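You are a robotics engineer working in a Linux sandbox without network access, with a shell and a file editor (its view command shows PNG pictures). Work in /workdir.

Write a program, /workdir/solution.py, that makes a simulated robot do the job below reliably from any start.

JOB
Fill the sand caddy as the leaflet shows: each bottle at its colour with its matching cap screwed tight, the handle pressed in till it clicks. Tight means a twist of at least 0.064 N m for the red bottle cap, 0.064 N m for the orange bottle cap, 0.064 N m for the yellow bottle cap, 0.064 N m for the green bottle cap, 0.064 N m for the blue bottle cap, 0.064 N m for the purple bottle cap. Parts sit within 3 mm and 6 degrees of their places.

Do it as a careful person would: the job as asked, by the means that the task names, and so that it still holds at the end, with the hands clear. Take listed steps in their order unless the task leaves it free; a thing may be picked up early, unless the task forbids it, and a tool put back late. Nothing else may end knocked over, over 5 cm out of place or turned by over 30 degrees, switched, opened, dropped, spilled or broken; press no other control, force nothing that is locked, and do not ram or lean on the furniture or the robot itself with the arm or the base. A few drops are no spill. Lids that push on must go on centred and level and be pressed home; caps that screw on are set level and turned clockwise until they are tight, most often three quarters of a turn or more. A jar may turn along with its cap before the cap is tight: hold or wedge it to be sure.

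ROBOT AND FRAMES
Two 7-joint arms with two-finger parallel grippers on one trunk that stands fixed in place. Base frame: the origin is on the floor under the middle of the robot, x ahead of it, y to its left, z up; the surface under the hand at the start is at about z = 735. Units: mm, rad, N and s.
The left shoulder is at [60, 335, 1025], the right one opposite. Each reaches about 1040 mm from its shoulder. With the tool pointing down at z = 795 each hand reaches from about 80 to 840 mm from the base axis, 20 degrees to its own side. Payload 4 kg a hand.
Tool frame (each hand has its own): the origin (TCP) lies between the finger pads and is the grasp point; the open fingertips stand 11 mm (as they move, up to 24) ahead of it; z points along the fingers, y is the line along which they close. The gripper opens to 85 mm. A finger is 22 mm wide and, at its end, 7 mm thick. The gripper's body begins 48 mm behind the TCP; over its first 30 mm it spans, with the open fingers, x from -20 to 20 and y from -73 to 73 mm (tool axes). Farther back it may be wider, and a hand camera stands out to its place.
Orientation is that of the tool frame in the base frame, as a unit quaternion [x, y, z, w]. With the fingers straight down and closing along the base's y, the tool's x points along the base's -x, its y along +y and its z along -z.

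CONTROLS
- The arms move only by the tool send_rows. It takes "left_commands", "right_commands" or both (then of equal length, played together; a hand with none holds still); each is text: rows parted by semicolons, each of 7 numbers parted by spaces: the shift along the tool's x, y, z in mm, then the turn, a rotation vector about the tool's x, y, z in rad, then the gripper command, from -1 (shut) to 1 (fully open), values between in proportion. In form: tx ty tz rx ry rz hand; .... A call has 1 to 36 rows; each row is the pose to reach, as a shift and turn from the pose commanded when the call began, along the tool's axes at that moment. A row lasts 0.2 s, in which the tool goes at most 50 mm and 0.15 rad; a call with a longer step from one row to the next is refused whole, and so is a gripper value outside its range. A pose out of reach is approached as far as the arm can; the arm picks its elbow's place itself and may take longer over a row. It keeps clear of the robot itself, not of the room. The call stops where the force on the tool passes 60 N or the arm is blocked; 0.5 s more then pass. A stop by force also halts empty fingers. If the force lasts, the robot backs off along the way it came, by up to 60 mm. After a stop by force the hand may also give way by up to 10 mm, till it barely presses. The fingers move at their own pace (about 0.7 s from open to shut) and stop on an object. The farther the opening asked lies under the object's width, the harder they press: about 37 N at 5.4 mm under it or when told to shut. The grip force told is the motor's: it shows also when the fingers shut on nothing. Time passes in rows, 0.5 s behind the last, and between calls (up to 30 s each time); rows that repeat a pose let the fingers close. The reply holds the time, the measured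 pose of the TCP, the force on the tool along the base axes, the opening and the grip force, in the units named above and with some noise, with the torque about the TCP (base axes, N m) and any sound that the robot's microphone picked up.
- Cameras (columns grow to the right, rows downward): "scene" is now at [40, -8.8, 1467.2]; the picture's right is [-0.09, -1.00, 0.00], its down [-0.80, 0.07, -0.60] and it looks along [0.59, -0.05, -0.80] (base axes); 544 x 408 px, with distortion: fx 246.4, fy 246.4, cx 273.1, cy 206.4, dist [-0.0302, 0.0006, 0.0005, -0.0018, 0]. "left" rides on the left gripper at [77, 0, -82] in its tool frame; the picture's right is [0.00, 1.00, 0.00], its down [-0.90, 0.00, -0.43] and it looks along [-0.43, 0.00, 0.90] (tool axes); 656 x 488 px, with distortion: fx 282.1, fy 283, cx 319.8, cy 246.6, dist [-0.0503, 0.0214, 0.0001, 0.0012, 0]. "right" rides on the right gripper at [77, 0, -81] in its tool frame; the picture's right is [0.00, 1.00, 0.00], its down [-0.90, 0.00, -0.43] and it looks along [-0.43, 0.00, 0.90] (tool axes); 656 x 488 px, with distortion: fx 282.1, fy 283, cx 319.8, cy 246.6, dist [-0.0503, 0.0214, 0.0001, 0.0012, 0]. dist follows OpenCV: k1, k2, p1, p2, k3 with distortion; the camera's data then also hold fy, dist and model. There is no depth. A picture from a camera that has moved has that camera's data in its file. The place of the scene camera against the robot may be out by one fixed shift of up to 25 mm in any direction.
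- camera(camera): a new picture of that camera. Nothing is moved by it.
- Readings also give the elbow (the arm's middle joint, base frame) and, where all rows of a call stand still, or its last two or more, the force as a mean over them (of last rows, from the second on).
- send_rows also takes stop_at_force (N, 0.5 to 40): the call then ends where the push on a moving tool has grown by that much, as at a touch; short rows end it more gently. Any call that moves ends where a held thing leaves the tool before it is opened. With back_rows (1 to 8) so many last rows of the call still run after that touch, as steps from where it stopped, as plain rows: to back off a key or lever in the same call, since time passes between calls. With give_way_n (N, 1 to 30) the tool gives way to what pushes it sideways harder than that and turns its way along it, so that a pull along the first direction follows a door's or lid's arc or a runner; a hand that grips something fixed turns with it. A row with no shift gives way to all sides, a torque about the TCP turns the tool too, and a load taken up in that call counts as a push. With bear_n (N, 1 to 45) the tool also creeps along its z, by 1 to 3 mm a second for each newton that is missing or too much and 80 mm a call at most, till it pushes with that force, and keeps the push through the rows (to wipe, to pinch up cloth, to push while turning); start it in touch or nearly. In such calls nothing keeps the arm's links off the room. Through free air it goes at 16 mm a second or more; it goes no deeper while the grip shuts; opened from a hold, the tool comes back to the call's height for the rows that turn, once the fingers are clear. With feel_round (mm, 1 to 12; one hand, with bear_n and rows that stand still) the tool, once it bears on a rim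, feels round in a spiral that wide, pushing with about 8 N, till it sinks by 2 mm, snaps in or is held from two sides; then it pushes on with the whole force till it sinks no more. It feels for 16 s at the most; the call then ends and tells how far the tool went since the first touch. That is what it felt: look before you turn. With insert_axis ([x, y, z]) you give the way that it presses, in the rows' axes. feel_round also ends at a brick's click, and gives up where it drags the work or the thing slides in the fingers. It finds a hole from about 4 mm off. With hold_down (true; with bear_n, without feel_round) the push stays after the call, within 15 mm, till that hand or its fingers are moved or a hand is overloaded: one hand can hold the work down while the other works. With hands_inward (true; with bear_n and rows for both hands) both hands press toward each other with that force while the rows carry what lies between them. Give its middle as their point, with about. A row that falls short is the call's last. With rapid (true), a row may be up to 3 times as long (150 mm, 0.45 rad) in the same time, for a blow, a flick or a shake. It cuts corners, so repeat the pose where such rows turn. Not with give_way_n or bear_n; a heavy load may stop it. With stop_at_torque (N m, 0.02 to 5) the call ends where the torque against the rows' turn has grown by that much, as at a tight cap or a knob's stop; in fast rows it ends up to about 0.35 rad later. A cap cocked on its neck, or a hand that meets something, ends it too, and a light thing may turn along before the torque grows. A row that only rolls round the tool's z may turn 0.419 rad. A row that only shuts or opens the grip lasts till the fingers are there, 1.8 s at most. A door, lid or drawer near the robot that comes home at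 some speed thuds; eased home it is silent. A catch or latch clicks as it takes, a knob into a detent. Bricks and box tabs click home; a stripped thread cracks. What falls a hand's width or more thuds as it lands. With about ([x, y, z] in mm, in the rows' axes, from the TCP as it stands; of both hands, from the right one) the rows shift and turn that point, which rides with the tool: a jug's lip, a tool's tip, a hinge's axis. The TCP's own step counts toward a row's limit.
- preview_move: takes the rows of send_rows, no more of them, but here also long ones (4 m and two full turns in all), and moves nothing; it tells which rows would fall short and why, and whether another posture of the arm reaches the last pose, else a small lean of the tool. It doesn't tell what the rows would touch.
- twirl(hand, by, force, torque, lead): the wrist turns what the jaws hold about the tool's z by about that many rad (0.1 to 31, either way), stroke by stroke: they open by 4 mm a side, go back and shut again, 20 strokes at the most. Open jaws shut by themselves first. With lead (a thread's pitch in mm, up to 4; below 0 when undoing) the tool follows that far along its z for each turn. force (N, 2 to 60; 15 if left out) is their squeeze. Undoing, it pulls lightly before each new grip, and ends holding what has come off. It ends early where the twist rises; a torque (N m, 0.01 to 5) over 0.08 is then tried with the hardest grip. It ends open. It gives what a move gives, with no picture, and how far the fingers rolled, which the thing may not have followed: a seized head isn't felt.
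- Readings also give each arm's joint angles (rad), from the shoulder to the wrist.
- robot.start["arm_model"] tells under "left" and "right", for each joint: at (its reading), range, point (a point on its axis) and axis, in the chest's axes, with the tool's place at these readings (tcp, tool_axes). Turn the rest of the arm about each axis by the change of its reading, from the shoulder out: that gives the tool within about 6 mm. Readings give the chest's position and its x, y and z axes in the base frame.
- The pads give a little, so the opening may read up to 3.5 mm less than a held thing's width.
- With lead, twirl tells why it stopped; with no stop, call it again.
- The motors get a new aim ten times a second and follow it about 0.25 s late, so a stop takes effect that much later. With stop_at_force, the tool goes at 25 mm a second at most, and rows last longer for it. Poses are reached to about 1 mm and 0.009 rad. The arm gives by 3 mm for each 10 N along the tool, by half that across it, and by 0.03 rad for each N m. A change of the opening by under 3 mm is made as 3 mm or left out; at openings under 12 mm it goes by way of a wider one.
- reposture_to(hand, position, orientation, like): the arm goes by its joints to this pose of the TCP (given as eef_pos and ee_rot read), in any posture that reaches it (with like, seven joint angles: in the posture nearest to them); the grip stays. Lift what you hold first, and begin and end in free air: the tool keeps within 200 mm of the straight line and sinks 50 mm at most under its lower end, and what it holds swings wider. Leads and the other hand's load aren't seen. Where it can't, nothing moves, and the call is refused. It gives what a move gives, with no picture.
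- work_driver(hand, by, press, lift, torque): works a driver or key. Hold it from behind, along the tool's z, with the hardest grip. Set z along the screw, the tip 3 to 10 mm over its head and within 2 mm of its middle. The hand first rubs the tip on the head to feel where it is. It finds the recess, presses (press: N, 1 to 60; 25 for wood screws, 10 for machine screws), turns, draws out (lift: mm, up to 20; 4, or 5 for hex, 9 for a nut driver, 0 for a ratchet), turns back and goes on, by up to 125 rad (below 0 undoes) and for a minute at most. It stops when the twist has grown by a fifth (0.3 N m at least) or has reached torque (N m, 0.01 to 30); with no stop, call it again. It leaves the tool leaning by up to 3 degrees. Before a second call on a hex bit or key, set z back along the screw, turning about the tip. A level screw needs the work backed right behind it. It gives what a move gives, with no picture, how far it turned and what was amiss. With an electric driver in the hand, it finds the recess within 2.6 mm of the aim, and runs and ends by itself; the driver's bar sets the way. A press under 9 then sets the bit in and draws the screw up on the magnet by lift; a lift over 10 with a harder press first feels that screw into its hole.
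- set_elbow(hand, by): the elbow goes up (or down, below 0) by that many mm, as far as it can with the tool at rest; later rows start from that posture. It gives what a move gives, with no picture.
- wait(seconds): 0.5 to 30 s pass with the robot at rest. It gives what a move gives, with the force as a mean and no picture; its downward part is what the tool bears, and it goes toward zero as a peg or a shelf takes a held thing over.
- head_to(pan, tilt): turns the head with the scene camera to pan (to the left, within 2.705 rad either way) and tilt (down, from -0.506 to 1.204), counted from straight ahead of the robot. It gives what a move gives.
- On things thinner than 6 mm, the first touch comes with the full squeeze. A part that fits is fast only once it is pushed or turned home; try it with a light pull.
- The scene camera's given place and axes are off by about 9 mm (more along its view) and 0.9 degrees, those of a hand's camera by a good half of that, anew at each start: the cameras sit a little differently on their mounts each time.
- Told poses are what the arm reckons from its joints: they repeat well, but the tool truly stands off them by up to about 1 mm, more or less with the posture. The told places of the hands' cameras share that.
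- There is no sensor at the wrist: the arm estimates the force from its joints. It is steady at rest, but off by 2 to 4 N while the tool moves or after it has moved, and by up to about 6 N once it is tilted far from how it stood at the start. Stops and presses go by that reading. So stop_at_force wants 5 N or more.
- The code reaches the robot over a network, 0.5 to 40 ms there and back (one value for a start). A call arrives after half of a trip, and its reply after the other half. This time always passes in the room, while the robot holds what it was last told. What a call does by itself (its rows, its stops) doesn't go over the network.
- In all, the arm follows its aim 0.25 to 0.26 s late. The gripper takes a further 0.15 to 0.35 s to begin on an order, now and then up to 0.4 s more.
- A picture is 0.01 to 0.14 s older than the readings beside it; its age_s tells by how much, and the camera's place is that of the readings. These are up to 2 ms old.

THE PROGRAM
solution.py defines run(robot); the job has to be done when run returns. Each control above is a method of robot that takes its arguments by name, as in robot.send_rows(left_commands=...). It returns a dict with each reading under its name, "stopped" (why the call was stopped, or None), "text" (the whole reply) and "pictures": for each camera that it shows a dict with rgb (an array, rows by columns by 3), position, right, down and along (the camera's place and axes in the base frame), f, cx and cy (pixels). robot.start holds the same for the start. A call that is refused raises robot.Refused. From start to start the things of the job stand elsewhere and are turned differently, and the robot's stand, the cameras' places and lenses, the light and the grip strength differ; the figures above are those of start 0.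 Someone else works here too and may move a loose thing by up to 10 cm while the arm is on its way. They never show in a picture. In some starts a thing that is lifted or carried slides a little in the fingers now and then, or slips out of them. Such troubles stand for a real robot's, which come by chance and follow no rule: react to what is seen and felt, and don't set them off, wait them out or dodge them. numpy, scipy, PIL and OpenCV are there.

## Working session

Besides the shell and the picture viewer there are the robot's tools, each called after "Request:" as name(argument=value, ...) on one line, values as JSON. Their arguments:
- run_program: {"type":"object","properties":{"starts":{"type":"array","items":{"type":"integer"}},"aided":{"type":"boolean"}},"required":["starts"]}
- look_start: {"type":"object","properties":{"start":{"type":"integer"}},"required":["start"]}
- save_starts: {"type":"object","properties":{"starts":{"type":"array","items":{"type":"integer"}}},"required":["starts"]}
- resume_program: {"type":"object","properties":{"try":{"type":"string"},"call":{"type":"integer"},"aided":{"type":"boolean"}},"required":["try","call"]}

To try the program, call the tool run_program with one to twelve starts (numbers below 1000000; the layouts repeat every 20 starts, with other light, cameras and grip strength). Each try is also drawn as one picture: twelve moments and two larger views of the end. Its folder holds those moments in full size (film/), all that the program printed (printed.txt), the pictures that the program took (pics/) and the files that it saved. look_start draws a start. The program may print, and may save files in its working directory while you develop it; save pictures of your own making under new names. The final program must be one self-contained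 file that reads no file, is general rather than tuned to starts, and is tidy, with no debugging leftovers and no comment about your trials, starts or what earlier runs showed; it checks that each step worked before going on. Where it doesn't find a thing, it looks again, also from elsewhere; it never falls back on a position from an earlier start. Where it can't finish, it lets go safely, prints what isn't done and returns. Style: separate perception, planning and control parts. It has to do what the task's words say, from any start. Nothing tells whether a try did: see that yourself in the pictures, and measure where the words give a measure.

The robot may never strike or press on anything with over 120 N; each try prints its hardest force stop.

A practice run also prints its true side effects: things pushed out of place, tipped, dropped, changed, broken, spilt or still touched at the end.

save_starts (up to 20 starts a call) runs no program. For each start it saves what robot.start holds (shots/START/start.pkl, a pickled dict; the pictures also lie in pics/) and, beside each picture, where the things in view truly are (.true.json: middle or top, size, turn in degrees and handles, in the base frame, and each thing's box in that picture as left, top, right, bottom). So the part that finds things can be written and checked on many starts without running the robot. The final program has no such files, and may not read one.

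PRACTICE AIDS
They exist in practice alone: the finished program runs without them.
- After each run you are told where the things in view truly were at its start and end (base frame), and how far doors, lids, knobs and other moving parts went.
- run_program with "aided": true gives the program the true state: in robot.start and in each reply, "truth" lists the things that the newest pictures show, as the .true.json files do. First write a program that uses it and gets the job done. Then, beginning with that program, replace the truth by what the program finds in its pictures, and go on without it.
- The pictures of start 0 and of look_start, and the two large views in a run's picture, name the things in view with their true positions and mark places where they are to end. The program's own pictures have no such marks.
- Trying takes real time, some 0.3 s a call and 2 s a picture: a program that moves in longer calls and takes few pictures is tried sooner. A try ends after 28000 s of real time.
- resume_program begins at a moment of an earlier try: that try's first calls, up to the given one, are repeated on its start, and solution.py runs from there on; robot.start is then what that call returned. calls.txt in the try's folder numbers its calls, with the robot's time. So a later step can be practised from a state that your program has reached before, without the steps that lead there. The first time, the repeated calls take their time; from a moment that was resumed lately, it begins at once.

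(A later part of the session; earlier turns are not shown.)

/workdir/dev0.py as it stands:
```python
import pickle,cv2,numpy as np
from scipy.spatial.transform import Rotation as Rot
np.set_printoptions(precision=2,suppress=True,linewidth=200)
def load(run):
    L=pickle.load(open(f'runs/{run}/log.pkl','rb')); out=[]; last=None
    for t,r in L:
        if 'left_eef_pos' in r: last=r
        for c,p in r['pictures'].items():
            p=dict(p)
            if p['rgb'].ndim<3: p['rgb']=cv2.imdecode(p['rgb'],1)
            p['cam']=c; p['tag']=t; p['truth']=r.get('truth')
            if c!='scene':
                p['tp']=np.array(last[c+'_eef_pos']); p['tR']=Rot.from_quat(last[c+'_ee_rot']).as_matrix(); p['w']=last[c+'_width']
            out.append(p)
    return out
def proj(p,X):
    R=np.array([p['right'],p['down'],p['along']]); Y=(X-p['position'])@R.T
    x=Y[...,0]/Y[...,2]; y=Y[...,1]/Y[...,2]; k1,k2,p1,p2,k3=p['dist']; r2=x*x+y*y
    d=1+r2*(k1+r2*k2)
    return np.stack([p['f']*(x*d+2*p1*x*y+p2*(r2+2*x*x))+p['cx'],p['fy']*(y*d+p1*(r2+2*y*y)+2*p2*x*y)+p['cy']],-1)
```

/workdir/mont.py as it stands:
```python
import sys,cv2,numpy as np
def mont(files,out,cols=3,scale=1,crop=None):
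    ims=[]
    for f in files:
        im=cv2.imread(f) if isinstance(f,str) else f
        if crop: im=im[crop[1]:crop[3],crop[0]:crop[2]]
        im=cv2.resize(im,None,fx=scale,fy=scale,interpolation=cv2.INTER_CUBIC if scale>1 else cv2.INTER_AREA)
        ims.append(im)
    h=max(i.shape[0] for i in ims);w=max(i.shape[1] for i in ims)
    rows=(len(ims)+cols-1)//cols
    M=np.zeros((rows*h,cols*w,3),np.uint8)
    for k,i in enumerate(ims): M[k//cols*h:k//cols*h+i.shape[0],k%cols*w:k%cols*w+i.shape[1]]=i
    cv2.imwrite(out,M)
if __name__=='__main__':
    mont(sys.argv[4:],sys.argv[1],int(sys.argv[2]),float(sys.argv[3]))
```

```bash
cd /workdir && sed -n 1,270p src/i_job.py
```

```text
NUDGES = np.vstack([np.zeros(3), ring(1.6, count=6), apply(turn(Z, np.pi / 6), ring(3, count=6))])


class Job:
    """Fills the caddy part by part, looking before and after each step."""

    def __init__(self, robot):
        self.robot = robot
        self.scene = Scene()
        self.arms = [Arm(robot, "left"), Arm(robot, "right")]
        self.planner = Planner(self.scene, self.arms)
        bottles, caps = self.scene.bottles, self.scene.caps
        self.order = bottles[:3] + caps[:3] + bottles[3:] + caps[3:] + self.scene.tools + [self.scene.handle]
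        self.done = []

    # ---- moving about

    def travel(self, arm, target):
        if arm.aim[2, 3] > 890:
            arm.straighten(arm.aim)
        legs = self.planner.route(arm, target)
        if legs is None:
            raise Setback(f"no free way for the {arm.side} arm")
        up, across, down = legs
        for leg in (up[1:], across[1:], down[1:]):
            if leg:
                arm.go(leg)

    def park(self, arm):
        if np.linalg.norm(arm.aim - arm.home) > 5:
            self.travel(arm, arm.home)

    def look_from(self, arm, spot, radius, eyes):
        """Views of a disc round a spot, from those of the camera places that the arm can get near."""
        self.park(self.planner.partner(arm))
        if not arm.part:
            arm.opening = 85
        views = []
        for eye in eyes:
            tool = self.planner.viewpoint(arm, np.array(spot, float), radius, np.array(eye, float))
            if tool is not None:
                self.travel(arm, tool)
                views.append(arm.look())
        if not views:
            raise Setback("no place to look from")
        return views

    # ---- finding things

    def overview(self, arm):
        views = []
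        for spot, eye in (((620, 260), (480, 290)), ((620, 0), (450, 60)), ((780, 100), (560, 140))):
            views += self.look_from(arm, (spot[0], spot[1] * arm.sign, 760), 220, [(eye[0], eye[1] * arm.sign, 1150)])
        return views

    def calibrate(self, arm):
        """Find where the arm's camera truly sits, from four views of the caddy with the hand turned differently."""
        scene, shoulder, mount = self.scene, arm.kinematics.shoulder, arm.camera.mount
        self.park(self.planner.partner(arm))
        arm.opening = 85
        way = (scene.caddy.frame[:3, 3] - shoulder) * (1, 1, 0)
        middle = scene.caddy.frame[:3, 3] * (1, 1, 0) - unit(way) * 0.6 * max(0, np.linalg.norm(way) - 640)
        close = []
        for swivel, x, y, z in ((2.1, -40, 40, 905), (0.7, -10, -50, 935), (-0.7, -50, -30, 905), (-2.1, 0, 40, 920)):
            tool = plumb_tool(middle + (x, y * arm.sign, z), np.arctan2(way[1], way[0]) + swivel * arm.sign)
            while arm.kinematics.slack(tool) < 25:
                tool = pose(tool[:3, 3], rot(np.cross(unit(way), Z) * 0.03) @ tool[:3, :3])
            self.travel(arm, tool)
            close.append(arm.look())
        frames = [acquire(scene.caddy.shape, scene.caddy.frame, view)[0] for view in close]
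        for _ in range(3):
            frames = [calibrate(arm.camera, close, scene.caddy.shape, frames)] * len(close)
        if min(evidence(scene.caddy.shape, frames[0], [view])[0] for view in close) < 0.62:
            arm.camera.mount = mount
            scene.find_large(scene.caddy, close[-1:], UNCALIBRATED)
            raise Setback(f"the {arm.side} camera's views of the caddy disagree")
        scene.move_caddy(on_table(frames[0]))

    def get_bearings(self):
        """Calibrate both cameras and find the fixtures."""
        scene, views = self.scene, []

        def prepare(arm):
            seen = self.overview(arm)
            arm.camera.balance(seen)
            if not any(scene.find_large(scene.caddy, [view], UNCALIBRATED) for view in (seen[1], seen[0], seen[2])):
                raise Setback("the caddy is not to be seen")
            if scene.leaflet.frame is None:
                scene.find_large(scene.leaflet, seen)
            self.calibrate(arm)
            for view in seen:
                view.free = None
            views.extend(seen)

        for arm in self.arms:
            arm.straighten(arm.home)
        for arm in self.arms:
            self.persist(f"get the bearings of the {arm.side} camera", functools.partial(prepare, arm), 3)
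        for fixture in scene.fixtures:
            scene.find_large(fixture, views)

    def take_stock(self):
        """Find all parts before anything is moved; then draw the caddy near, if need be, and calibrate on it there."""
        scene = self.scene
        self.get_bearings()
        for board, parts in ((scene.parts_board, scene.parts[6:]), (scene.bottle_board, scene.bottles)):
            if board.frame is not None:
                self.persist(f"look over the {board.name}", functools.partial(self.survey, board.frame[:3, 3], parts), 2)
        for part in scene.parts:
            with contextlib.suppress(Setback):
                self.persist(f"find the {part.name}", functools.partial(self.locate, part), 1)
        if not self.planner.caddy_in_reach(scene.caddy.frame):
            self.persist("draw the caddy near", self.slide_caddy, 4)
            for arm in sorted(self.arms, key=lambda arm: arm.aim[2, 3]):
                self.persist(f"calibrate the {arm.side} camera", functools.partial(self.calibrate, arm), 3)

    def survey(self, spot, wanted, radius=130, floors=(TABLE_Z, TABLE_Z + BOARD)):
        """Look round a spot from several sides and bring the scene up to date; returns hints of lost parts."""
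        spot = np.array([spot[0], spot[1], 770])
        arm = self.arms[int(spot[1] < 0)]
        away = np.arctan2(*(spot - arm.kinematics.shoulder)[1::-1])
        eyes = [spot + (out * np.cos(away + bearing), out * np.sin(away + bearing), up) * np.array(0.4 + radius / 220)
                for bearing, out, up in ((0, 40, 250), (1.3, 130, 225), (2.5, 150, 210), (-2.5, 150, 210), (-1.3, 130, 225))]
        views = self.look_from(arm, spot, radius, eyes)
        self.scene.refit_fixtures(views)
        return self.scene.update(views, spot, wanted, floors)

    def locate(self, part):
        """Find a lost part: where it was last, then wherever something like it showed, then all over the table."""
        if part.frame is not None:
            return
        scene = self.scene
        boards = [scene.bottle_board, scene.parts_board][::1 if isinstance(part, Bottle) else -1]
        spots = [(thing.frame[:3, 3], 130) for thing in boards + [scene.caddy] if thing.frame is not None]
        spots += [((x, y), 150) for x in (400, 720) for y in (-440, -150, 150, 440)]
        if part.last_place is not None:
            spots = sorted(spots + [(part.last_place, 100)], key=lambda entry: np.linalg.norm(entry[0][:2] - part.last_place[:2]))
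        floors = (TABLE_Z, TABLE_Z + BOARD, TABLE_Z + CADDY_TOP)
        for spot, radius in spots:
            wanted = [other for other in scene.parts if other.frame is None]
            hints = [place for other, place in self.survey(spot, wanted, radius, floors) if other is part]
            if part.frame is None and hints:
                self.survey(hints[0], wanted, 50, floors)
            if part.frame is not None:
                return
        raise Setback(f"the {part.name} is not to be seen")

    def watch_caddy(self, arm, view):
        """Follow the caddy in a view; if it has been moved, find it again and break off the step."""
        if not self.scene.track_caddy(view, arm.load(view.tool)):
            spot = self.scene.caddy.frame[:3, 3]
            views = self.look_from(arm, spot, 180, [spot + (-90, side * 60, 370) for side in (-1, 1)])
            self.scene.find_large(self.scene.caddy, views)
            raise Setback("the caddy was not where it had been")

    # ---- handling

    def slide_caddy(self):
        """Draw the caddy to where both arms reach all of it from straight above."""
        plan = self.planner.sliding()
        if plan is None:
            return
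        stance, width, goal = plan
        arm, caddy = stance.arm, self.scene.caddy
        relative = inverse(caddy.frame) @ stance.tool
        self.park(self.planner.partner(arm))
        arm.opening = stance.opening
        self.travel(arm, shift(z=STANDOFF) @ stance.tool)
        self.watch_caddy(arm, arm.look())
        arm.go([shift(z=STANDOFF / 2) @ caddy.frame @ relative])
        try:
            if arm.feel(caddy.frame @ relative, 7) > 3:
                raise Setback("the fingers did not get a hold on the caddy")
            arm.grip(0)
            if arm.grips(width):
                arm.send(straight(arm.aim, goal @ relative, 10, 0.05), stop_at_force=20)
                self.scene.move_caddy(on_table(arm.measured() @ inverse(relative)))
        finally:
            arm.grip(stance.opening)
            arm.go([shift(z=STANDOFF) @ arm.aim])
        self.watch_caddy(arm, arm.look())

    def close_on(self, arm, part, hold, tool):
        """From the standoff, feel down to a part and grip it."""
        arm.go([tool @ shift(z=-STANDOFF + 15)])
        short = arm.feel(tool, 6)
        if short > 3.5:
            arm.go([arm.aim @ shift(z=short - STANDOFF)])
            raise Setback(f"the fingers met something on the way to the {part.name}")
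        if arm.reading["stopped"]:
            arm.go([arm.aim @ shift(z=-1.5)])
            hold = hold._replace(tool=hold.tool @ shift(z=-short - 1.5))
        opening = arm.opening
        arm.grip(0)
        if not arm.grips(hold.width):
            arm.grip(opening)
            arm.go([tool @ shift(z=-STANDOFF)])
            raise Setback(f"the fingers missed the {part.name}")
        arm.part, arm.hold = part, hold

    def pick(self, part):
        self.locate(part)
        plan = self.planner.picking(part)
        if plan is None:
            part.lose()
            raise Setback(f"no way to get at the {part.name}")
        stance, hold = plan
        arm, planned = stance.arm, part.frame
        self.park(self.planner.partner(arm))
        arm.opening = stance.opening
        self.travel(arm, stance.tool @ shift(z=-STANDOFF))
        view = arm.look()
        try:
            if not self.scene.track(part, [view]):
                raise Setback(f"the {part.name} was not where it had been")
            if not self.scene.neighbours_stayed(part, view):
                raise Setback(f"something near the {part.name} has been moved")
            tool = part.frame @ inverse(planned) @ stance.tool
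            if np.linalg.norm(tool[:3, 3] - stance.tool[:3, 3]) > 5:
                return
            self.close_on(arm, part, hold, tool)
        except Setback:
            part.lose()
            raise
        self.scene.carried = part
        arm.send(straight(arm.aim, shift(z=30) @ arm.aim, 8))

    def watch_load(self, arm):
        """Take a picture and see how the held part sits between the fingers."""
        view = arm.look()
        held, _ = self.scene.in_hand(arm.part, inverse(arm.hold.tool), view)
        arm.hold = arm.hold._replace(tool=inverse(held))
        return view

    def hand_over(self, giver, relay):
        part, taker = giver.part, relay.stance.arm
        self.park(taker)
        self.travel(giver, relay.frame @ giver.hold.tool)
        frame = self.watch_load(giver).tool @ inverse(giver.hold.tool)
        taker.opening = relay.stance.opening
        self.travel(taker, frame @ relay.hold.tool @ shift(z=-STANDOFF))
        frame = fit(part.shape, frame, [taker.look()], (1.5, 1.5, 1.5, 0.01, 0.01, 0.01), giver.body(giver.aim)[:1], (3, 2, 1.3, 1))
        self.close_on(taker, part, relay.hold, frame @ relay.hold.tool)
        giver.release(2 * round(giver.hold.width / 2 + 8))
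        giver.go([giver.aim @ shift(z=-STANDOFF - 15)])
        self.park(giver)

    def let_go(self, arm, opening):
        """Open the hand and draw it back; the part is now where the hand had it."""
        part = arm.part
        part.move_to(arm.measured() @ inverse(arm.hold.tool))
        self.scene.carried = None
        arm.release(opening)
        arm.send(straight(arm.aim, arm.aim @ shift(z=-STANDOFF), 12))

    def lay_down(self, arm):
        part = arm.part
        stance = self.planner.laying_down(arm, part, arm.hold)
        if stance is None:
            raise Setback(f"no room to lay the {part.name} down")
        self.travel(arm, shift(z=25) @ stance.tool)
        arm.feel(shift(z=-12) @ stance.tool, 6, 2)
        self.let_go(arm, stance.opening)
        part.lose()

    def place_of(self, part):
        """Where a part belongs; for a cap, that goes by its bottle's neck."""
        frame = self.scene.caddy.frame @ part.goal
```

```bash
cd /workdir && sed -n 270,520p src/i_job.py; cat hook.py dv.py ed.py
```

```text
        frame = self.scene.caddy.frame @ part.goal
        if isinstance(part, Cap):
            frame[:2, 3] = apply(part.bottle.frame, (0, 0, 70))[:2]
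        return frame

    def line_up(self, arm, twin):
        """Look at the held part and its place; returns the tool's pose with the part at home."""
        part, before = arm.part, arm.hold.tool
        view = self.watch_load(arm)
        if angle_between(before[:3, 2], arm.hold.tool[:3, 2]) > 0.2:
            raise Setback(f"the {part.name} has turned in the hand")
        self.watch_caddy(arm, view)
        if isinstance(part, Cap):
            part.bottle.frame = fit(part.bottle.shape, part.bottle.frame, [view], (0.4, 0.4, 0, 0, 0, 0.02),
                                    self.scene.others(part.bottle) + arm.load(view.tool), (1.5, 1, 0.8))
        return self.place_of(part) @ twin @ arm.hold.tool

    @staticmethod
    def lower(arm, home):
        """Lower the held part to its place; where it meets the rim, try again a little to each side. Tells whether it went in."""
        part = arm.part
        for nudge in NUDGES:
            target = shift(*nudge) @ home
            arm.go([shift(z=part.depth + 4) @ target])
            for force in (6, 14):
                arm.feel(shift(z=-5) @ target, force, 2)
                height = arm.measured()[2, 3] - home[2, 3]
                if height < part.slack:
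                    return True
                if height > part.depth - 4:
                    break
            arm.go([shift(z=part.depth + 4) @ target])
        return False

    def set_in(self, arm, stance):
        """Carry the held part over its place, line it up by eye and lower it till it is seated."""
        part, scene = arm.part, self.scene
        twin = inverse(scene.caddy.frame @ part.goal) @ stance.tool @ inverse(arm.hold.tool)
        tallest = max([apply(other.frame, other.shape.corners)[:, 2].max() for other in scene.contents() + [scene.caddy]])
        low = part.depth + 7
        high = max(low + 15, tallest + 15 - self.place_of(part)[2, 3])
        self.park(self.planner.partner(arm))
        self.travel(arm, self.planner.rising(arm, stance.tool, stance.tool[2, 3] + high)[-1])
        home = self.line_up(arm, twin)
        arm.go(self.planner.rising(arm, shift(z=low) @ home, arm.aim[2, 3])[::-1])
        for _ in range(3):
            home = self.line_up(arm, twin)
            miss = np.linalg.norm((arm.measured() @ inverse(arm.hold.tool))[:2, 3] - self.place_of(part)[:2, 3])
            if miss < 1.5:
                break
            arm.go([shift(z=low) @ home])
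        if not self.lower(arm, home):
            self.lay_down(arm)
            raise Setback(f"the {part.name} did not go in")
        self.let_go(arm, stance.opening)
        part.placed = True

    def inspect(self, arm, part, heights=(0,)):
        """Look at a part in the caddy; returns its height over its place, starting from these guesses."""
        view = arm.look()
        self.watch_caddy(arm, view)
        place = self.place_of(part)
        if not self.scene.fit_seated(part, place, [view], heights):
            part.lose()
            raise Setback(f"the {part.name} is not in its place")
        return part.frame[2, 3] - place[2, 3]

    def reach_for(self, part, hold):
        """Bring the handier arm to the standoff over a part that is in the caddy."""
        stances = [self.planner.placing(arm, part, hold) for arm in self.arms]
        stance = min(filter(None, stances), default=None,
                     key=lambda stance: stance.cost + np.linalg.norm(stance.arm.aim[:3, 3] - stance.tool[:3, 3]) / 200)
        if stance is None:
            raise Setback(f"no way to get at the {part.name}")
        arm = stance.arm
        self.park(self.planner.partner(arm))
        if np.linalg.norm(arm.aim[:3, 3] + (0, 0, -STANDOFF) - stance.tool[:3, 3]) > 15 or lean_of(arm.aim) > 0.1:
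            arm.opening = stance.opening
            self.travel(arm, shift(z=STANDOFF) @ stance.tool)
        return arm

    def set_straight(self, part):
        """Grip a part that stands askew in its hole, and stand it straight without taking it out."""
        hold = part.holds[0]
        for _ in range(3):
            if not part.askew(self.place_of(part)):
                return
            arm = self.reach_for(part, hold)
            self.inspect(arm, part)
            if not part.askew(self.place_of(part)):
                return
            tool = min((part.frame @ twin @ hold.tool for twin in part.twins), key=lambda tool: np.linalg.norm(tool - arm.aim))
            opening = arm.opening
            self.close_on(arm, part, hold, tool)
            upright = min((self.place_of(part) @ twin @ arm.hold.tool for twin in part.twins),
                          key=lambda other: np.linalg.norm(rotvec(inverse(other) @ tool)))
            arm.send(straight(arm.aim, shift(z=1.5) @ upright, 2, 0.03), stop_at_force=10)
            arm.feel(shift(z=-4) @ upright, 6, 2)
            self.let_go(arm, opening)
            self.inspect(arm, part)

    def screw_on(self, cap):
        """Turn a cap till the twist rises. If that happens before it is down, it is cocked: then take it off again."""
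        hold, travel = cap.holds[0], Cap.TIGHT - Cap.SET_ON
        arm = self.reach_for(cap, hold)
        height = self.inspect(arm, cap, (0, travel / 2, travel))
        tool = plumb_tool(self.place_of(cap)[:3, 3] + (0, 0, hold.tool[2, 3] + np.clip(height, travel, 0)), heading(arm.aim))
        arm.opening = 42
        arm.go([shift(z=25) @ tool])
        if arm.feel(tool, 6) > 3:
            arm.go([shift(z=STANDOFF) @ tool])
            raise Setback(f"the fingers met something on the way to the {cap.name}")
        rolled, tight = arm.twirl(20, force=10, lead=Cap.PITCH, torque=Cap.TORQUE)
        cap.rolled += rolled
        gripped = arm.aim
        arm.go([gripped @ shift(z=-STANDOFF)])
        height = self.inspect(arm, cap, (0, travel / 2, travel))
        whole_way = cap.rolled * Cap.PITCH / (2 * np.pi) > -0.9 * travel
        if tight and height < travel + (4 if whole_way else 1.5):
            return
        if tight or cap.rolled > 35:
            self.take_off(arm, cap, gripped)
        raise Setback(f"the {cap.name} is not tight yet")

    def take_off(self, arm, cap, tool):
        """Undo a cap and keep it in the hand."""
        hold = cap.holds[0]
        arm.feel(tool, 6)
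        arm.twirl(-16, force=20, lead=-Cap.PITCH)
        if arm.read("width") < hold.width + 2:
            arm.grip(0)
            arm.part, arm.hold, self.scene.carried = cap, hold, cap
            cap.placed, cap.rolled = False, 0.0
        arm.send(straight(arm.aim, shift(z=STANDOFF) @ tool, 6))

    def press_home(self, handle):
        """Push the handle down with shut fingers; it is home if it clicks or ends low enough."""
        arm = self.reach_for(handle, handle.holds[0])
        self.inspect(arm, handle, (0, 5, 10))
        home = plumb_tool(apply(self.place_of(handle), (0, 0, handle.shape.corners[:, 2].max() + tip_reach(0))), heading(arm.aim))
        arm.grip(0)
        arm.go([shift(z=16) @ home])
        arm.sounds.clear()
        arm.feel(shift(z=-14) @ home, 40, 1.2)
        seated = "snap" in "".join(arm.sounds) or arm.measured()[2, 3] - home[2, 3] < 2.2
        arm.send(straight(arm.aim, shift(z=40) @ home, 10))
        arm.grip(60)
        self.inspect(arm, handle)
        if not seated:
            raise Setback("the handle has not clicked home")

    # ---- the whole job

    def holder(self):
        return next((arm for arm in self.arms if arm.part), None)

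    def install(self, part):
        """Take a part from wherever it is now to being finished in its place."""
        for _ in range(8):
            arm = self.holder()
            if arm:
                _, step = self.planner.carrying_on(arm, part, arm.hold)
                if isinstance(step, Stance):
                    self.set_in(arm, step)
                    if not isinstance(part, Cap) and part is not self.scene.handle:
                        self.inspect(arm, part)
                elif isinstance(step, Relay):
                    self.hand_over(arm, step)
                else:
                    self.lay_down(arm)
            elif not part.placed:
                if not self.planner.caddy_in_reach(self.scene.caddy.frame):
                    self.slide_caddy()
                self.pick(part)
            else:
                if isinstance(part, Cap):
                    self.screw_on(part)
                elif part is self.scene.handle:
                    self.press_home(part)
                elif part in self.scene.tools:
                    self.set_straight(part)
                return
        raise Setback(f"the {part.name} has been taken up too often")

    def review(self):
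        """Look the filled caddy over from two sides; returns the parts that are missing or askew."""
        scene = self.scene
        spot = apply(scene.caddy.frame, (0, 0, 60))
        arm = min(self.arms, key=lambda arm: np.linalg.norm(arm.aim[:3, 3] - spot))
        views = self.look_from(arm, spot, 110, [spot + (-70, side * 90, 230) for side in (-1, 1)])
        self.watch_caddy(arm, views[-1])
        for part in scene.contents():
            height = Cap.TIGHT - Cap.SET_ON if isinstance(part, Cap) else 0
            if not isinstance(part, Bottle) and not scene.fit_seated(part, self.place_of(part), views, (height,)):
                part.lose()
        return [part for part in self.order if not part.placed or (part in scene.tools and part.askew(self.place_of(part)))]

    def recover(self):
        """After a setback: note a part that has left a hand, and get that hand clear."""
        for arm in self.arms:
            if arm.part and not arm.grips(arm.hold.width):
                part, opening = arm.part, arm.hold.width + 12
                arm.release(opening)
                if not self.holder():
                    part.lose(arm.measured()[:3, 3])
                    self.scene.carried = None
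                arm.send(straight(arm.aim, self.planner.rising(arm, arm.aim, arm.aim[2, 3] + 50)[-1], 15))

    def persist(self, aim, step, tries):
        """Do a step, trying it again after each setback."""
        for _ in range(tries):
            try:
                return step()
            except (Setback, self.robot.Refused) as setback:
                print(f"Trying to {aim}: {setback}.")
                self.recover()
        raise Setback(f"could not {aim}")

    def withdraw(self):
        """Lay down what is still held, and take both hands out of the way."""
        if self.holder():
            self.persist("lay down what is held", lambda: self.holder() and self.lay_down(self.holder()), 2)
        for arm in sorted(self.arms, key=lambda arm: arm.aim[2, 3]):
            self.persist(f"park the {arm.side} arm", functools.partial(self.park, arm), 2)

    def work_through(self, parts):
        self.done = [part for part in self.done if part not in parts]
        for part in parts:
            self.persist(f"put in the {part.name}", functools.partial(self.install, part), 12)
            self.done.append(part)

    def run(self):
        try:
            try:
                self.take_stock()
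                self.work_through(self.order)
                self.work_through(self.persist("look the caddy over", self.review, 3))
            finally:
                self.withdraw()
        except Setback as setback:
            print(f"Gave up: {setback}.")
        missing = [part.name for part in self.order if part not in self.done]
        print(f"Not done: {', '.join(missing)}." if missing else "The caddy is filled.")


def run(robot):
    Job(robot).run()


# ---------------- development hook (not part of the final program)
import pickle as _pk, time as _time, sys as _sys, os as _os, traceback as _tb, resource as _res
np.set_printoptions(precision=1, suppress=True, linewidth=200)
_CFG = {}
if _os.path.exists('/workdir/cfg.py'): exec(open('/workdir/cfg.py').read(), _CFG)
_S = dict(call=0, t=0.0, truth={}, job=None, depth=0, stack=[])
_LOG = open('log.txt', 'w'); _print = print
def _p(*a): _print('[%4d %6.1f]' % (_S['call'], _S['t']) + ' ' * len(_S['stack']), *a, flush=True, file=_LOG)
def print(*a):
    _p('!!', *a); _print('[%d]' % _S['call'], str(a[0])[-_CFG.get('WIDTH', 130):], *a[1:])
def _dump(name, obj):
    with open(name, 'ab') as f: _pk.dump(obj, f)
def _things(s): return [s.caddy] + s.fixtures + s.parts
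def _tname(t):
    return {'caddy': 'sand caddy', 'funnel': 'white sand funnel', 'spoon': 'pink sand spoon', 'brush': 'teal sand brush', 'handle': 'carrying handle'}.get(
        t.name, t.name.replace(' bottle', ' sand bottle').replace(' cap', ' bottle cap'))
def _state():
    j = _S['job']; s = j.scene
    return dict(call=_S['call'], t=_S['t'], things={t.name: dict(frame=t.frame, placed=t.placed, last_place=t.last_place, votes=getattr(t, 'votes', None), **{k: getattr(t, k) for k in ('rolled',) if hasattr(t, k)}) for t in _things(s)},
                carried=s.carried and s.carried.name, done=[p.name for p in j.done],
                arms={a.side: dict(aim=a.aim, opening=a.opening, part=a.part and a.part.name, hold=a.hold and tuple(a.hold), mount=a.camera.mount, gains=a.camera.gains) for a in j.arms})
def _restore(j, st):
    s = j.scene; by = {t.name: t for t in _things(s)}
    for n, d in st['things'].items(): by[n].__dict__.update(d)
    s.carried = by.get(st['carried']); j.done = [by[n] for n in st['done']]
    for a in j.arms:
        d = st['arms'][a.side]; a.aim, a.opening, a.part, a.hold = d['aim'], d['opening'], by.get(d['part']), d['hold'] and Hold(*d['hold'])
        a.camera.mount, a.camera.gains = d['mount'], d['gains']
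def _err(t):
    T = _S['truth'].get(_tname(t))
    if t.frame is None: return 'LOST' + ('' if T is None else ' true %s' % np.array(T['centre']))
    c = apply(t.frame, t.shape.centre)
    s = '%s t%.1f h%.0f' % (c, np.degrees(np.arccos(np.clip(t.frame[2, 2], -1, 1))), np.degrees(heading(t.frame)))
    return s if T is None else s + ' err%s t%.0f h%.0f' % (c - T['centre'], T['tilt'], T['yaw'])
class _Proxy:
    def __init__(self, robot): self._r = robot; self.start = robot.start; self.Refused = robot.Refused
    def __getattr__(self, name):
        def call(**k):
            _S['call'] += 1
            try: r = getattr(self._r, name)(**k)
            except self._r.Refused as e:
                _p('REFUSED', name, e); raise
            _S['t'] = r.get('time_s', _S['t'])
            if r.get('truth'):
                _S['truth'].update({t['name']: t for t in r['truth']})
            snd = {q: v for q, v in r.items() if 'sound' in q or 'heard' in q}
            if r.get('stopped') or snd: _p('  ~', name, (r.get('stopped') or '').split(';')[0].replace('the force on the tool changed by as much as was asked', 'touch'), snd or '')
            _dump('calls.pkl', dict(call=_S['call'], name=name, args=k, stack=list(_S['stack']), reply={q: v for q, v in r.items() if q != 'pictures'}))
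            return r
        return call
_look = Arm.look
def _look2(self):
    pic = self.robot.camera(camera=self.side)['pictures'][self.side]
    class R:
        def camera(_, camera): return {'pictures': {camera: pic}}
    r, self.robot = self.robot, R()
    try: v = _look(self)
    finally: self.robot = r
    v.call = _S['call']
    _dump('views.pkl', dict(call=_S['call'], side=self.side, tp=self.read('eef_pos'), w=self.read('width'), pic={q: x for q, x in pic.items() if q != 'rgb'}, stack=list(_S['stack']), state=_state(), truth=dict(_S['truth'])))
    return v
Arm.look = _look2
def _fmt(x):
    if isinstance(x, Thing): return x.name
    if isinstance(x, Arm): return x.side
    if isinstance(x, Stance): return '<%s %s lean%.0f o%d c%.1f>' % (x.arm.side, x.tool[:3, 3], np.degrees(lean_of(x.tool)), x.opening, x.cost)
    if isinstance(x, Relay): return '<relay %s %s>' % (x.frame[:3, 3], _fmt(x.stance))
    if isinstance(x, Hold): return '<hold %s lean%.0f w%.0f>' % (x.tool[:3, 3], np.degrees(lean_of(x.tool)), x.width)
    if isinstance(x, View): return 'view%s' % getattr(x, 'call', '')
    if isinstance(x, np.ndarray): return str(x[:3, 3]) if x.shape == (4, 4) else str(x)
    if isinstance(x, (float, np.floating)): return '%.2f' % x
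    if isinstance(x, (list, tuple)): return '(' + ' '.join(map(_fmt, x[:6])) + ')'
    return str(x)[:40]
def _trace(cls, name, before=True, after=None):
    if not hasattr(cls, name): return
    f = getattr(cls, name)
    def g(self, *a, **k):
        if name == 'install': _dump('states.pkl', _state())
        if before: _p(name, *map(_fmt, a))
        _S['stack'].append(name); c0 = _time.process_time()
        try: r = f(self, *a, **k)
        finally: _S['stack'].pop()
        if after:
            s = after(self, r, *a)
            if s: _p(name, '->', s, *(['cpu%.1f' % (_time.process_time() - c0)] if _time.process_time() - c0 > 1 else []))
        return r
    setattr(cls, name, g)
def _stock(j, r, *a): return '\n' + '\n'.join('      %-14s %s' % (t.name, _err(t)) for t in _things(j.scene))
_trace(Job, 'take_stock', True, _stock)
_trace(Job, 'calibrate', False, lambda j, r, arm, *a: '%s %s %s caddy %s' % (arm.side, (inverse(arm.camera.nominal) @ arm.camera.mount)[:3, 3], np.degrees(rotvec(inverse(arm.camera.nominal) @ arm.camera.mount)), _err(j.scene.caddy)))
for _n in ('install', 'slide_caddy', 'pick', 'hand_over', 'lay_down', 'set_in', 'screw_on', 'press_home', 'withdraw', 'close_on', 'take_off', 'set_straight'): _trace(Job, _n)
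_trace(Job, 'review', True, lambda j, r, *a: _fmt(r) + _stock(j, r))
_trace(Scene, 'neighbours_stayed', False, lambda s, r, *a: not r and 'lost ' + _fmt([p for p in s.parts if p.frame is None]))
_trace(Job, 'survey', False, lambda j, r, spot, *a: '%s hints %s' % (np.array(spot), _fmt(r)))
_trace(Job, 'inspect', False, lambda j, r, arm, part, *a: '%s %s %s' % (part.name, _fmt(r), _err(part)))
_trace(Job, 'line_up', False, lambda j, r, arm, *a: '%s home %s caddy %s' % (arm.part.name, _fmt(r), _err(j.scene.caddy)))
_trace(Job, 'let_go', False, lambda j, r, *a: None)
_trace(Scene, 'track', False, lambda s, r, t, views, *a: len(views) == 1 and '%s %s %s' % (t.name, r, _err(t)))
_trace(Scene, 'find_large', False, lambda s, r, t, *a: '%s %s %s' % (t.name, r, _err(t)))
_trace(Scene, 'in_hand', False, lambda s, r, t, held, *a: '%s rating %.2f moved %s turned %s' % (t.name, r[1], apply(r[0], t.shape.centre) - apply(held, t.shape.centre), np.degrees(rotvec(r[0] @ inverse(held)))))
_trace(Arm, 'feel', False, lambda a, r, *x: 'short %.1f f %s' % (r, np.array(a.read('ft_force'))))
_trace(Arm, 'grip', False, lambda a, r, o: o < 1 and 'width %.1f force %.1f' % (a.read('width'), a.read('finger_force')))
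_trace(Arm, 'twirl', False, lambda a, r, *x: _fmt(r))
_trace(Planner, 'picking', False, lambda p, r, *a: _fmt(r))
def run(robot):
    rs = _CFG.get('RESUME'); first = robot.start
    if rs and robot.start.get('time_s', 0) > 0:
        first = _pk.load(open('/workdir/runs/%s/start.pkl' % rs[0], 'rb'))
    else: rs = None
    _pk.dump({k: v for k, v in first.items() if k != 'pictures'}, open('start.pkl', 'wb'))
    px = _Proxy(robot); px.start = first
    _S['truth'].update({t['name']: t for t in robot.start.get('truth') or []})
    job = _S['job'] = Job(px)
    if rs:
        f = open('/workdir/runs/%s/states.pkl' % rs[0], 'rb')
        while True:
            st = _pk.load(f)
            if st['call'] == rs[1]: break
        _restore(job, st); _S['call'] = rs[1]; job.take_stock = lambda: None
        for a in job.arms:
            a.reading = robot.start if a.side + '_eef_pos' in robot.start else px.wait(seconds=0.5)
        job.order = [p for p in job.order if p not in job.done]; job.done = []
    if _CFG.get('ONLY') is not None: job.order = [p for p in job.order if p.name in _CFG['ONLY']]
    try:
        if 'main' in _CFG: _CFG['main'](job, globals())
        else: job.run()
    except Exception:
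        _print(_tb.format_exc()[-900:]); _p(_tb.format_exc())
    _dump('states.pkl', _state())
    _p('END cpu %.0f mem %d MB' % (_time.process_time(), _res.getrusage(0).ru_maxrss / 1024))
exec(open('/workdir/dev2.py').read())
def loadall(path):
    out=[]
    with open(path,'rb') as f:
        while True:
            try: out.append(pickle.load(f))
            except EOFError: return out
def rdir(r): return glob.glob('/workdir/runs/%s*'%r)[0] if not os.path.isdir('/workdir/runs/'+r) else '/workdir/runs/'+r
def calls(r): return loadall(rdir(r)+'/calls.pkl')
def vlog(r):
    import json
    L=loadall(rdir(r)+'/views.pkl'); F=sorted((f for f in glob.glob(rdir(r)+'/pics/*.json') if 'true' not in f and 'scene' not in f),key=lambda f:int(os.path.basename(f).split('_')[0]))
    k=0
    for d in L:
        for i in range(k,len(F)):
            if np.abs(np.array(json.load(open(F[i]))['position'])-d['pic']['position']).max()<0.06 and not os.path.basename(F[i]).startswith('000'): d['file']=F[i][:-4]+'png'; k=i+1; break
    return {d['call']:d for d in L}
def getview(r,d,arm_state=None):
    cam=Camera(); a=(arm_state or d['state'])['arms'][d['side']]; cam.mount=a['mount']; cam.gains=a['gains']
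    p=dict(d['pic']); p['rgb']=cv2.imread(d['file'])[...,::-1].copy()
    v=View(p,cam,d['tp'],d['w']); v.call=d['call']; v.side=d['side']; return v
class FakeRobot:
    class Refused(Exception): pass
def mkjob(r,st=None):
    R=FakeRobot(); R.start=pickle.load(open(rdir(r)+'/start.pkl','rb')); j=Job(R)
    if st:
        s=j.scene; by={t.name:t for t in [s.caddy]+s.fixtures+s.parts}
        for n,d in st['things'].items(): by[n].__dict__.update(d)
        s.carried=by.get(st['carried']); j.done=[by[n] for n in st['done']]
        for a in j.arms:
            d=st['arms'][a.side]; a.aim,a.opening,a.part,a.hold=d['aim'],d['opening'],by.get(d['part']),d['hold'] and Hold(*d['hold'])
            a.camera.mount,a.camera.gains=d['mount'],d['gains']
        j.by=by
    return j
def showcalls(r,a,b,side):
    for c in calls(r):
        if a<=c['call']<=b:
            q=c['reply']; 
            if side+'_eef_pos' not in q: print(c['call'],c['name']); continue
            R=Rotation.from_quat(q[side+'_ee_rot']).as_matrix()
            n=max([len(v.split(';')) for k,v in c['args'].items() if 'commands' in k]+[0])
            print(c['call'],'%.1f'%q['time_s'],c['name'],[k[0] for k in c['args'] if 'commands' in k],n,np.array(q[side+'_eef_pos']),'lean%.0f'%np.degrees(np.arccos(-R[2,2])),'f',np.array(q[side+'_ft_force']),'q',np.array(q[side+'_joint angles']),'w',q[side+'_width'],(q['stopped'] or '')[:60])
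def overlay(v,items,scale=1.5):
    im=cv2.resize(v.rgb[...,::-1],None,fx=scale,fy=scale,interpolation=cv2.INTER_CUBIC)
    for sh,F in items:
        P=apply(F,sh.outline(apply(inverse(F),v.eye))[0])
        if len(P)==0: continue
        P=P[v.shows(P)]
        for q in (v.project(P)+0.5)*scale-0.5: cv2.circle(im,tuple(np.clip(q*8,-1e5,1e5).astype(int)),6,(255,255,0),-1,cv2.LINE_AA,3)
    cv2.putText(im,str(v.call),(5,20),0,0.6,(0,0,255),2)
    return im
def sub(path,*pairs):
    p='/workdir/'+path; s=open(p).read()
    for a,b in zip(pairs[::2],pairs[1::2]):
        assert s.count(a)==1,(path,s.count(a),a[:70])
        s=s.replace(a,b)
    open(p,'w').write(s)
```

```bash
cd /workdir && grep -n "install spoon" runs/016_start71/log.txt | head -3; awk '/install spoon/{f=1} f' runs/016_start71/log.txt | head -60 | cut -c1-220; echo; awk '/install spoon/{f=1} f' runs/016_start78/log.txt | head -50 | cut -c1-220
```

```text
306:[ 366  939.3] install spoon
322:[ 393  989.0] install spoon
327:[ 404 1014.0] install spoon
[ 366  939.3] install spoon
[ 366  939.3]  pick spoon
[ 366  939.3]   picking -> (<right [ 756.4 -349.8  822.3] lean45 o24 c1.3> <hold [  0.  -14.1  78.1] lean45 w6>)
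[ 370  943.6]   track -> spoon True [ 771.6 -349.8  794.5] t0.3 h89 err[ 1.6  0.2 -2.5] t0 h-90
[ 370  943.6]    track -> funnel True [ 747.2 -296.8  776. ] t0.0 h0 err[ 0.2  0.2 -0. ] t0 h-117
[ 370  943.6]    track -> handle True [ 769.9 -442.   813.1] t0.0 h90 err[-0.1  0.   0.1] t0 h-90
[ 370  943.6]   close_on right spoon <hold [  0.  -14.1  78.1] lean45 w6> [ 757.5 -349.7  822.2]
[ 372  947.2]    feel -> short 0.4 f [ 1.8 -1.8  1.5]
[ 373  948.6]    grip -> width 6.5 force 33.0
[ 374  949.9]  lay_down right
[ 378  960.2]      ~ send_rows stopped in row 19 (right hand): touch 
[ 378  960.2]   feel -> short 6.8 f [ 2.5 -0.4  2.4]
[ 380  963.1]  pick spoon
[ 393  989.0]   survey -> [420.8  40.3 730.8] hints () cpu4.7
[ 393  989.0]   picking -> None
[ 393  989.0] !! Trying to put in the spoon: no way to get at the spoon.
[ 393  989.0] install spoon
[ 393  989.0]  pick spoon
[ 404 1014.0]   survey -> [419.1  35.9 739.3] hints () cpu5.0
[ 404 1014.0]   picking -> None
[ 404 1014.0] !! Trying to put in the spoon: no way to get at the spoon.
[ 404 1014.0] install spoon
[ 404 1014.0]  pick spoon
[ 415 1040.3]   survey -> [419.2  36.  739.3] hints () cpu4.3
[ 415 1040.3]   picking -> None
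[ 415 1040.3] !! Trying to put in the spoon: no way to get at the spoon.
[ 415 1040.3] install spoon
[ 415 1040.3]  pick spoon
[ 426 1065.8]   survey -> [419.1  35.8 740. ] hints () cpu3.8
[ 426 1065.8]   picking -> None
[ 426 1065.8] !! Trying to put in the spoon: no way to get at the spoon.
[ 426 1065.8] install spoon
[ 426 1065.8]  pick spoon
[ 437 1090.9]   survey -> [419.3  35.9 739.1] hints () cpu3.7
[ 437 1090.9]   picking -> None
[ 437 1090.9] !! Trying to put in the spoon: no way to get at the spoon.
[ 437 1090.9] install spoon
[ 437 1090.9]  pick spoon
[ 448 1116.0]   survey -> [419.3  35.8 739.7] hints () cpu4.1
[ 448 1116.0]   picking -> None
[ 448 1116.0] !! Trying to put in the spoon: no way to get at the spoon.
[ 448 1116.0] install spoon
[ 448 1116.0]  pick spoon
[ 459 1141.4]   survey -> [419.1  35.9 739.4] hints () cpu4.0
[ 459 1141.4]   picking -> None
[ 459 1141.4] !! Trying to put in the spoon: no way to get at the spoon.
[ 459 1141.4] install spoon
[ 459 1141.4]  pick spoon
[ 471 1169.1]   survey -> [419.3  35.8 739.7] hints () cpu4.1
[ 471 1169.1]   picking -> None
[ 471 1169.1] !! Trying to put in the spoon: no way to get at the spoon.
[ 471 1169.1] install spoon
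[ 471 1169.1]  pick spoon
[ 482 1195.0]   survey -> [419.4  35.9 739.2] hints () cpu4.9
[ 482 1195.0]   picking -> None
[ 482 1195.0] !! Trying to put in the spoon: no way to get at the spoon.
[ 482 1195.0] install spoon
[ 482 1195.0]  pick spoon
[ 493 1221.6]   survey -> [419.4  35.7 739.3] hints () cpu4.7
[ 493 1221.6]   picking -> None

[ 445 1053.5] install spoon
[ 445 1053.5]  pick spoon
[ 445 1053.5]   picking -> (<right [ 756.6 -300.5  826. ] lean44 o24 c1.3> <hold [  0.  -14.1  78.1] lean45 w6>)
[ 449 1058.6]   track -> spoon True [ 770.2 -300.2  798.1] t0.6 h89 err[ 0.2 -0.2  1.1] t0 h-90
[ 449 1058.6]    track -> funnel True [ 770.9 -245.5  779.4] t0.0 h0 err[ 0.9 -0.5  0.4] t0 h-90
[ 449 1058.6]    track -> handle True [ 770.6 -391.9  813.1] t0.0 h90
[ 449 1058.6]   close_on right spoon <hold [  0.  -14.1  78.1] lean45 w6> [ 756.2 -300.1  825.9]
[ 451 1062.1]    feel -> short 0.7 f [1.2 0.  0.9]
[ 452 1063.4]    grip -> width 6.5 force 31.4
[ 453 1064.7]  lay_down right
[ 457 1075.2]      ~ send_rows stopped in row 17 (right hand): touch 
[ 457 1075.2]   feel -> short 8.9 f [2.  1.6 1.2]
[ 459 1078.5]  pick spoon
[ 472 1102.8]   survey -> [ 420.5 -119.2  732.8] hints () cpu4.1
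[ 472 1102.8]   picking -> None
[ 472 1102.8] !! Trying to put in the spoon: no way to get at the spoon.
[ 472 1102.8] install spoon
[ 472 1102.8]  pick spoon
[ 483 1128.1]   survey -> [ 422.2 -120.5  740.8] hints () cpu5.1
[ 483 1128.1]   picking -> None
[ 483 1128.1] !! Trying to put in the spoon: no way to get at the spoon.
[ 483 1128.1] install spoon
[ 483 1128.1]  pick spoon
[ 494 1154.2]   survey -> [ 421.5 -121.2  738.7] hints () cpu3.9
[ 494 1154.2]   picking -> None
[ 494 1154.2] !! Trying to put in the spoon: no way to get at the spoon.
[ 494 1154.2] install spoon
[ 494 1154.2]  pick spoon
[ 505 1179.0]   survey -> [ 422.5 -120.6  741.3] hints () cpu3.6
[ 505 1179.0]   picking -> None
[ 505 1179.0] !! Trying to put in the spoon: no way to get at the spoon.
[ 505 1179.0] install spoon
[ 505 1179.0]  pick spoon
[ 516 1203.8]   survey -> [ 422.  -120.3  740.6] hints () cpu3.8
[ 516 1203.8]   picking -> None
[ 516 1203.8] !! Trying to put in the spoon: no way to get at the spoon.
[ 516 1203.8] install spoon
[ 516 1203.8]  pick spoon
[ 527 1228.6]   survey -> [ 422.6 -120.3  741.7] hints () cpu4.8
[ 527 1228.6]   picking -> None
[ 527 1228.6] !! Trying to put in the spoon: no way to get at the spoon.
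[ 527 1228.6] install spoon
[ 527 1228.6]  pick spoon
[ 538 1254.5]   survey -> [ 422.4 -120.4  741. ] hints () cpu4.9
[ 538 1254.5]   picking -> None
[ 538 1254.5] !! Trying to put in the spoon: no way to get at the spoon.
[ 538 1254.5] install spoon
[ 538 1254.5]  pick spoon
[ 549 1280.4]   survey -> [ 421.9 -120.5  740.4] hints () cpu5.1
[ 549 1280.4]   picking -> None
```

```bash
cd /workdir && cat dev2.py | head -80; grep -h '!!' runs/016_start*/log.txt | cut -c1-160 | uniq -c -f2 | head -60
```

```text
import glob,os,pickle,time
for f in sorted(glob.glob('/workdir/src/[a-y]_*.py')): exec(compile(open(f).read(),f,'exec'))
from dev0 import load
from mont import mont
np.set_printoptions(precision=2,suppress=True,linewidth=200)
RUNS=[os.path.basename(r) for r in sorted(glob.glob('/workdir/runs/009*')+glob.glob('/workdir/runs/010*'))]
TR=pickle.load(open('/workdir/TR.pkl','rb'))
def views(run,cams=None):
    cams=cams or {h:Camera() for h in('left','right')}; out=[]
    for p in load(run):
        if p['cam']=='scene': continue
        v=View(p,cams[p['cam']],p['tp'],p['w']); v.tag=p['tag'][4:]; v.side=p['cam']; out.append(v)
    for h in cams:
        vs=[v for v in out if v.side==h]
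        if vs: cams[h].balance(vs[:6])
    return cams,out
def tpose(t): return pose([*t['centre'][:2],t['foot_top_z'][0]],rot(Z*np.radians(t['yaw'])))
def crop(v,items,centre,half,size=400,hand=False):
    c=v.project(np.array(centre,float)); r=half*v.lens[0]/np.linalg.norm(v.eye-centre); s=size/(2*r)
    im=cv2.warpAffine(v.rgb[...,::-1],np.array([[s,0,size/2-s*c[0]],[0,s,size/2-s*c[1]]]),(size,size),flags=cv2.INTER_CUBIC)
    for sh,F in items:
        P=apply(F,sh.outline(apply(inverse(F),v.eye))[0])
        if len(P)==0: continue
        if not hand: P=P[v.shows(P)]
        for q in (v.project(P)-c)*s+size/2: cv2.circle(im,tuple(np.clip(q*8,-1e5,1e5).astype(int)),7,(255,255,0),-1,cv2.LINE_AA,3)
    return im
MO=pickle.load(open('/workdir/MO.pkl','rb'))
def truth(run):
    T=TR[run]; return T if isinstance(T,dict) else {t['name']:t for t in T}
def cviews(run):
    cams,vs=views(run)
    for h in cams: cams[h].mount=MO[run][h]
    return cams,vs
def rect(V,z,x0,x1,y0,y1,s=1.0,mode='median'):
    xs=np.arange(x0,x1,s); ys=np.arange(y1,y0,-s)
    P=np.stack([*np.meshgrid(xs,ys),np.full((len(ys),len(xs)),z)],-1)
    A=[]
    for v in V:
        uv=v.project(P); im=sample(v.smooth(),uv); ok=sample(v.open_area(),uv,cv2.INTER_NEAREST)>0
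        im[~ok]=np.nan; A.append(im)
    import warnings; warnings.simplefilter('ignore')
    im=np.nan_to_num(np.nanmedian(A,0) if mode=='median' else np.nanmean(A,0))
    im=np.clip(im*1.2,0,255).astype(np.uint8)[...,::-1].copy()
    for x in range(int(np.ceil(x0/20))*20,int(x1),20):
        cv2.line(im,(int((x-x0)/s),0),(int((x-x0)/s),8),(0,0,0)); cv2.putText(im,str(x),(int((x-x0)/s)-12,20),0,0.35,(0,0,0))
    for y in range(int(np.ceil(y0/20))*20,int(y1),20):
        cv2.line(im,(0,int((y1-y)/s)),(8,int((y1-y)/s)),(0,0,0)); cv2.putText(im,str(y),(9,int((y1-y)/s)+4),0,0.35,(0,0,0))
    return im
def tune(make,p,insts,steps,spread=(3,3,0,0,0,0.05),rounds=3):
    """insts: list of [frame, views, screens]"""
    p=dict(p)
    def sc(p):
        sh=make(**p); a=b=0
        for F,V,S in insts:
            for v in V:
                m=EdgeMatch(v,sh,F,1.5,S); a+=(m.spans*m.contrast*np.exp(-(m.misses/1.0)**2)).sum(); b+=m.spans.sum()
        return a/b
    for r in range(rounds):
        sh=make(**p)
        for I in insts: I[0]=fit(sh,I[0],I[1],spread,I[2])
        best=sc(p)
        for k,st in steps.items():
            st=st/(1+r)
            for sg in(1,-1):
                moved=False
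                for _ in range(8):
                    q=dict(p); q[k]+=sg*st; s=sc(q)
                    if s<=best: break
                    p,best,moved=q,s,True
                if moved: break
        print(round(best,3),{k:round(v,2) for k,v in p.items()})
    return p
      1 [ 228  558.0] !! Trying to put in the purple bottle: the purple bottle has turned in the hand.
      1 [ 277  609.3] !! Trying to put in the purple bottle: the purple bottle did not go in.
      1 [ 298  646.7] !! Trying to put in the purple bottle: the purple bottle has turned in the hand.
      1 [ 347  700.0] !! Trying to put in the purple bottle: the purple bottle did not go in.
      1 [ 368  737.7] !! Trying to put in the purple bottle: the purple bottle has turned in the hand.
      1 [ 417  790.6] !! Trying to put in the purple bottle: the purple bottle did not go in.
      1 [ 592 1210.9] !! The caddy is filled.
      1 [  38   93.1]  !! Trying to get the bearings of the right camera: the right camera's views of the caddy disagree.
      1 [  55  125.8]  !! Trying to get the bearings of the right camera: the right camera's views of the caddy disagree.
      1 [  72  158.2]  !! Trying to get the bearings of the right camera: the right camera's views of the caddy disagree.
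      1 [  74  167.4] !! Gave up: could not get the bearings of the right camera.
      1 [  74  167.4] !! Not done: red bottle, orange bottle, yellow bottle, red cap, orange cap, yellow cap, green bottle, blue bottle, purple bottle, green cap, blue 
      1 [  20   53.0]  !! Trying to get the bearings of the left camera: the left camera's views of the caddy disagree.
      1 [ 127  274.7] !! Trying to put in the orange bottle: something near the orange bottle has been moved.
      1 [ 141  307.1] !! Trying to put in the orange bottle: something near the orange bottle has been moved.
      1 [ 454 1104.5] !! The caddy is filled.
      1 [ 200  485.6] !! Trying to put in the yellow cap: the fingers missed the yellow cap.
      1 [ 470 1092.7] !! The caddy is filled.
      1 [  36   89.0]  !! Trying to get the bearings of the right camera: the right camera's views of the caddy disagree.
      1 [  51  116.8]  !! Trying to get the bearings of the right camera: the right camera's views of the caddy disagree.
      1 [  68  150.1]  !! Trying to get the bearings of the right camera: the right camera's views of the caddy disagree.
      1 [  70  159.8] !! Gave up: could not get the bearings of the right camera.
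      1 [  70  159.8] !! Not done: red bottle, orange bottle, yellow bottle, red cap, orange cap, yellow cap, green bottle, blue bottle, purple bottle, green cap, blue 
      1 [  73  186.1]  !! Trying to draw the caddy near: the fingers did not get a hold on the caddy.
      1 [  81  199.5]  !! Trying to draw the caddy near: the caddy was not where it had been.
      1 [ 393  989.0] !! Trying to put in the spoon: no way to get at the spoon.
      1 [ 404 1014.0] !! Trying to put in the spoon: no way to get at the spoon.
      1 [ 415 1040.3] !! Trying to put in the spoon: no way to get at the spoon.
      1 [ 426 1065.8] !! Trying to put in the spoon: no way to get at the spoon.
      1 [ 437 1090.9] !! Trying to put in the spoon: no way to get at the spoon.
      1 [ 448 1116.0] !! Trying to put in the spoon: no way to get at the spoon.
      1 [ 459 1141.4] !! Trying to put in the spoon: no way to get at the spoon.
      1 [ 471 1169.1] !! Trying to put in the spoon: no way to get at the spoon.
      1 [ 482 1195.0] !! Trying to put in the spoon: no way to get at the spoon.
      1 [ 493 1221.6] !! Trying to put in the spoon: no way to get at the spoon.
      1 [ 504 1246.5] !! Trying to put in the spoon: no way to get at the spoon.
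      1 [ 515 1272.7] !! Trying to put in the spoon: no way to get at the spoon.
      1 [ 516 1280.7] !! Gave up: could not put in the spoon.
      1 [ 516 1280.7] !! Not done: spoon, funnel, handle.
      1 [  19   50.0]  !! Trying to get the bearings of the left camera: the left camera's views of the caddy disagree.
      1 [  36   84.5]  !! Trying to get the bearings of the left camera: the left camera's views of the caddy disagree.
      1 [  53  121.0]  !! Trying to get the bearings of the left camera: the left camera's views of the caddy disagree.
      1 [  55  131.1] !! Gave up: could not get the bearings of the left camera.
      1 [  55  131.1] !! Not done: red bottle, orange bottle, yellow bottle, red cap, orange cap, yellow cap, green bottle, blue bottle, purple bottle, green cap, blue 
      1 [ 420 1005.8] !! The caddy is filled.
      1 [ 276  640.4] !! Trying to put in the purple bottle: the purple bottle left the left hand.
      1 [ 465 1092.7] !! The caddy is filled.
      1 [ 447 1069.7] !! The caddy is filled.
      1 [  98  240.4] !! Trying to put in the red bottle: the red bottle left the left hand.
      1 [ 119  276.8] !! Trying to put in the red bottle: the red bottle left the left hand.
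      1 [ 338  786.9] !! Trying to put in the blue cap: the blue cap left the right hand.
      1 [ 472 1102.8] !! Trying to put in the spoon: no way to get at the spoon.
      1 [ 483 1128.1] !! Trying to put in the spoon: no way to get at the spoon.
      1 [ 494 1154.2] !! Trying to put in the spoon: no way to get at the spoon.
      1 [ 505 1179.0] !! Trying to put in the spoon: no way to get at the spoon.
      1 [ 516 1203.8] !! Trying to put in the spoon: no way to get at the spoon.
      1 [ 527 1228.6] !! Trying to put in the spoon: no way to get at the spoon.
      1 [ 538 1254.5] !! Trying to put in the spoon: no way to get at the spoon.
      1 [ 549 1280.4] !! Trying to put in the spoon: no way to get at the spoon.
      1 [ 560 1306.2] !! Trying to put in the spoon: no way to get at the spoon.
```

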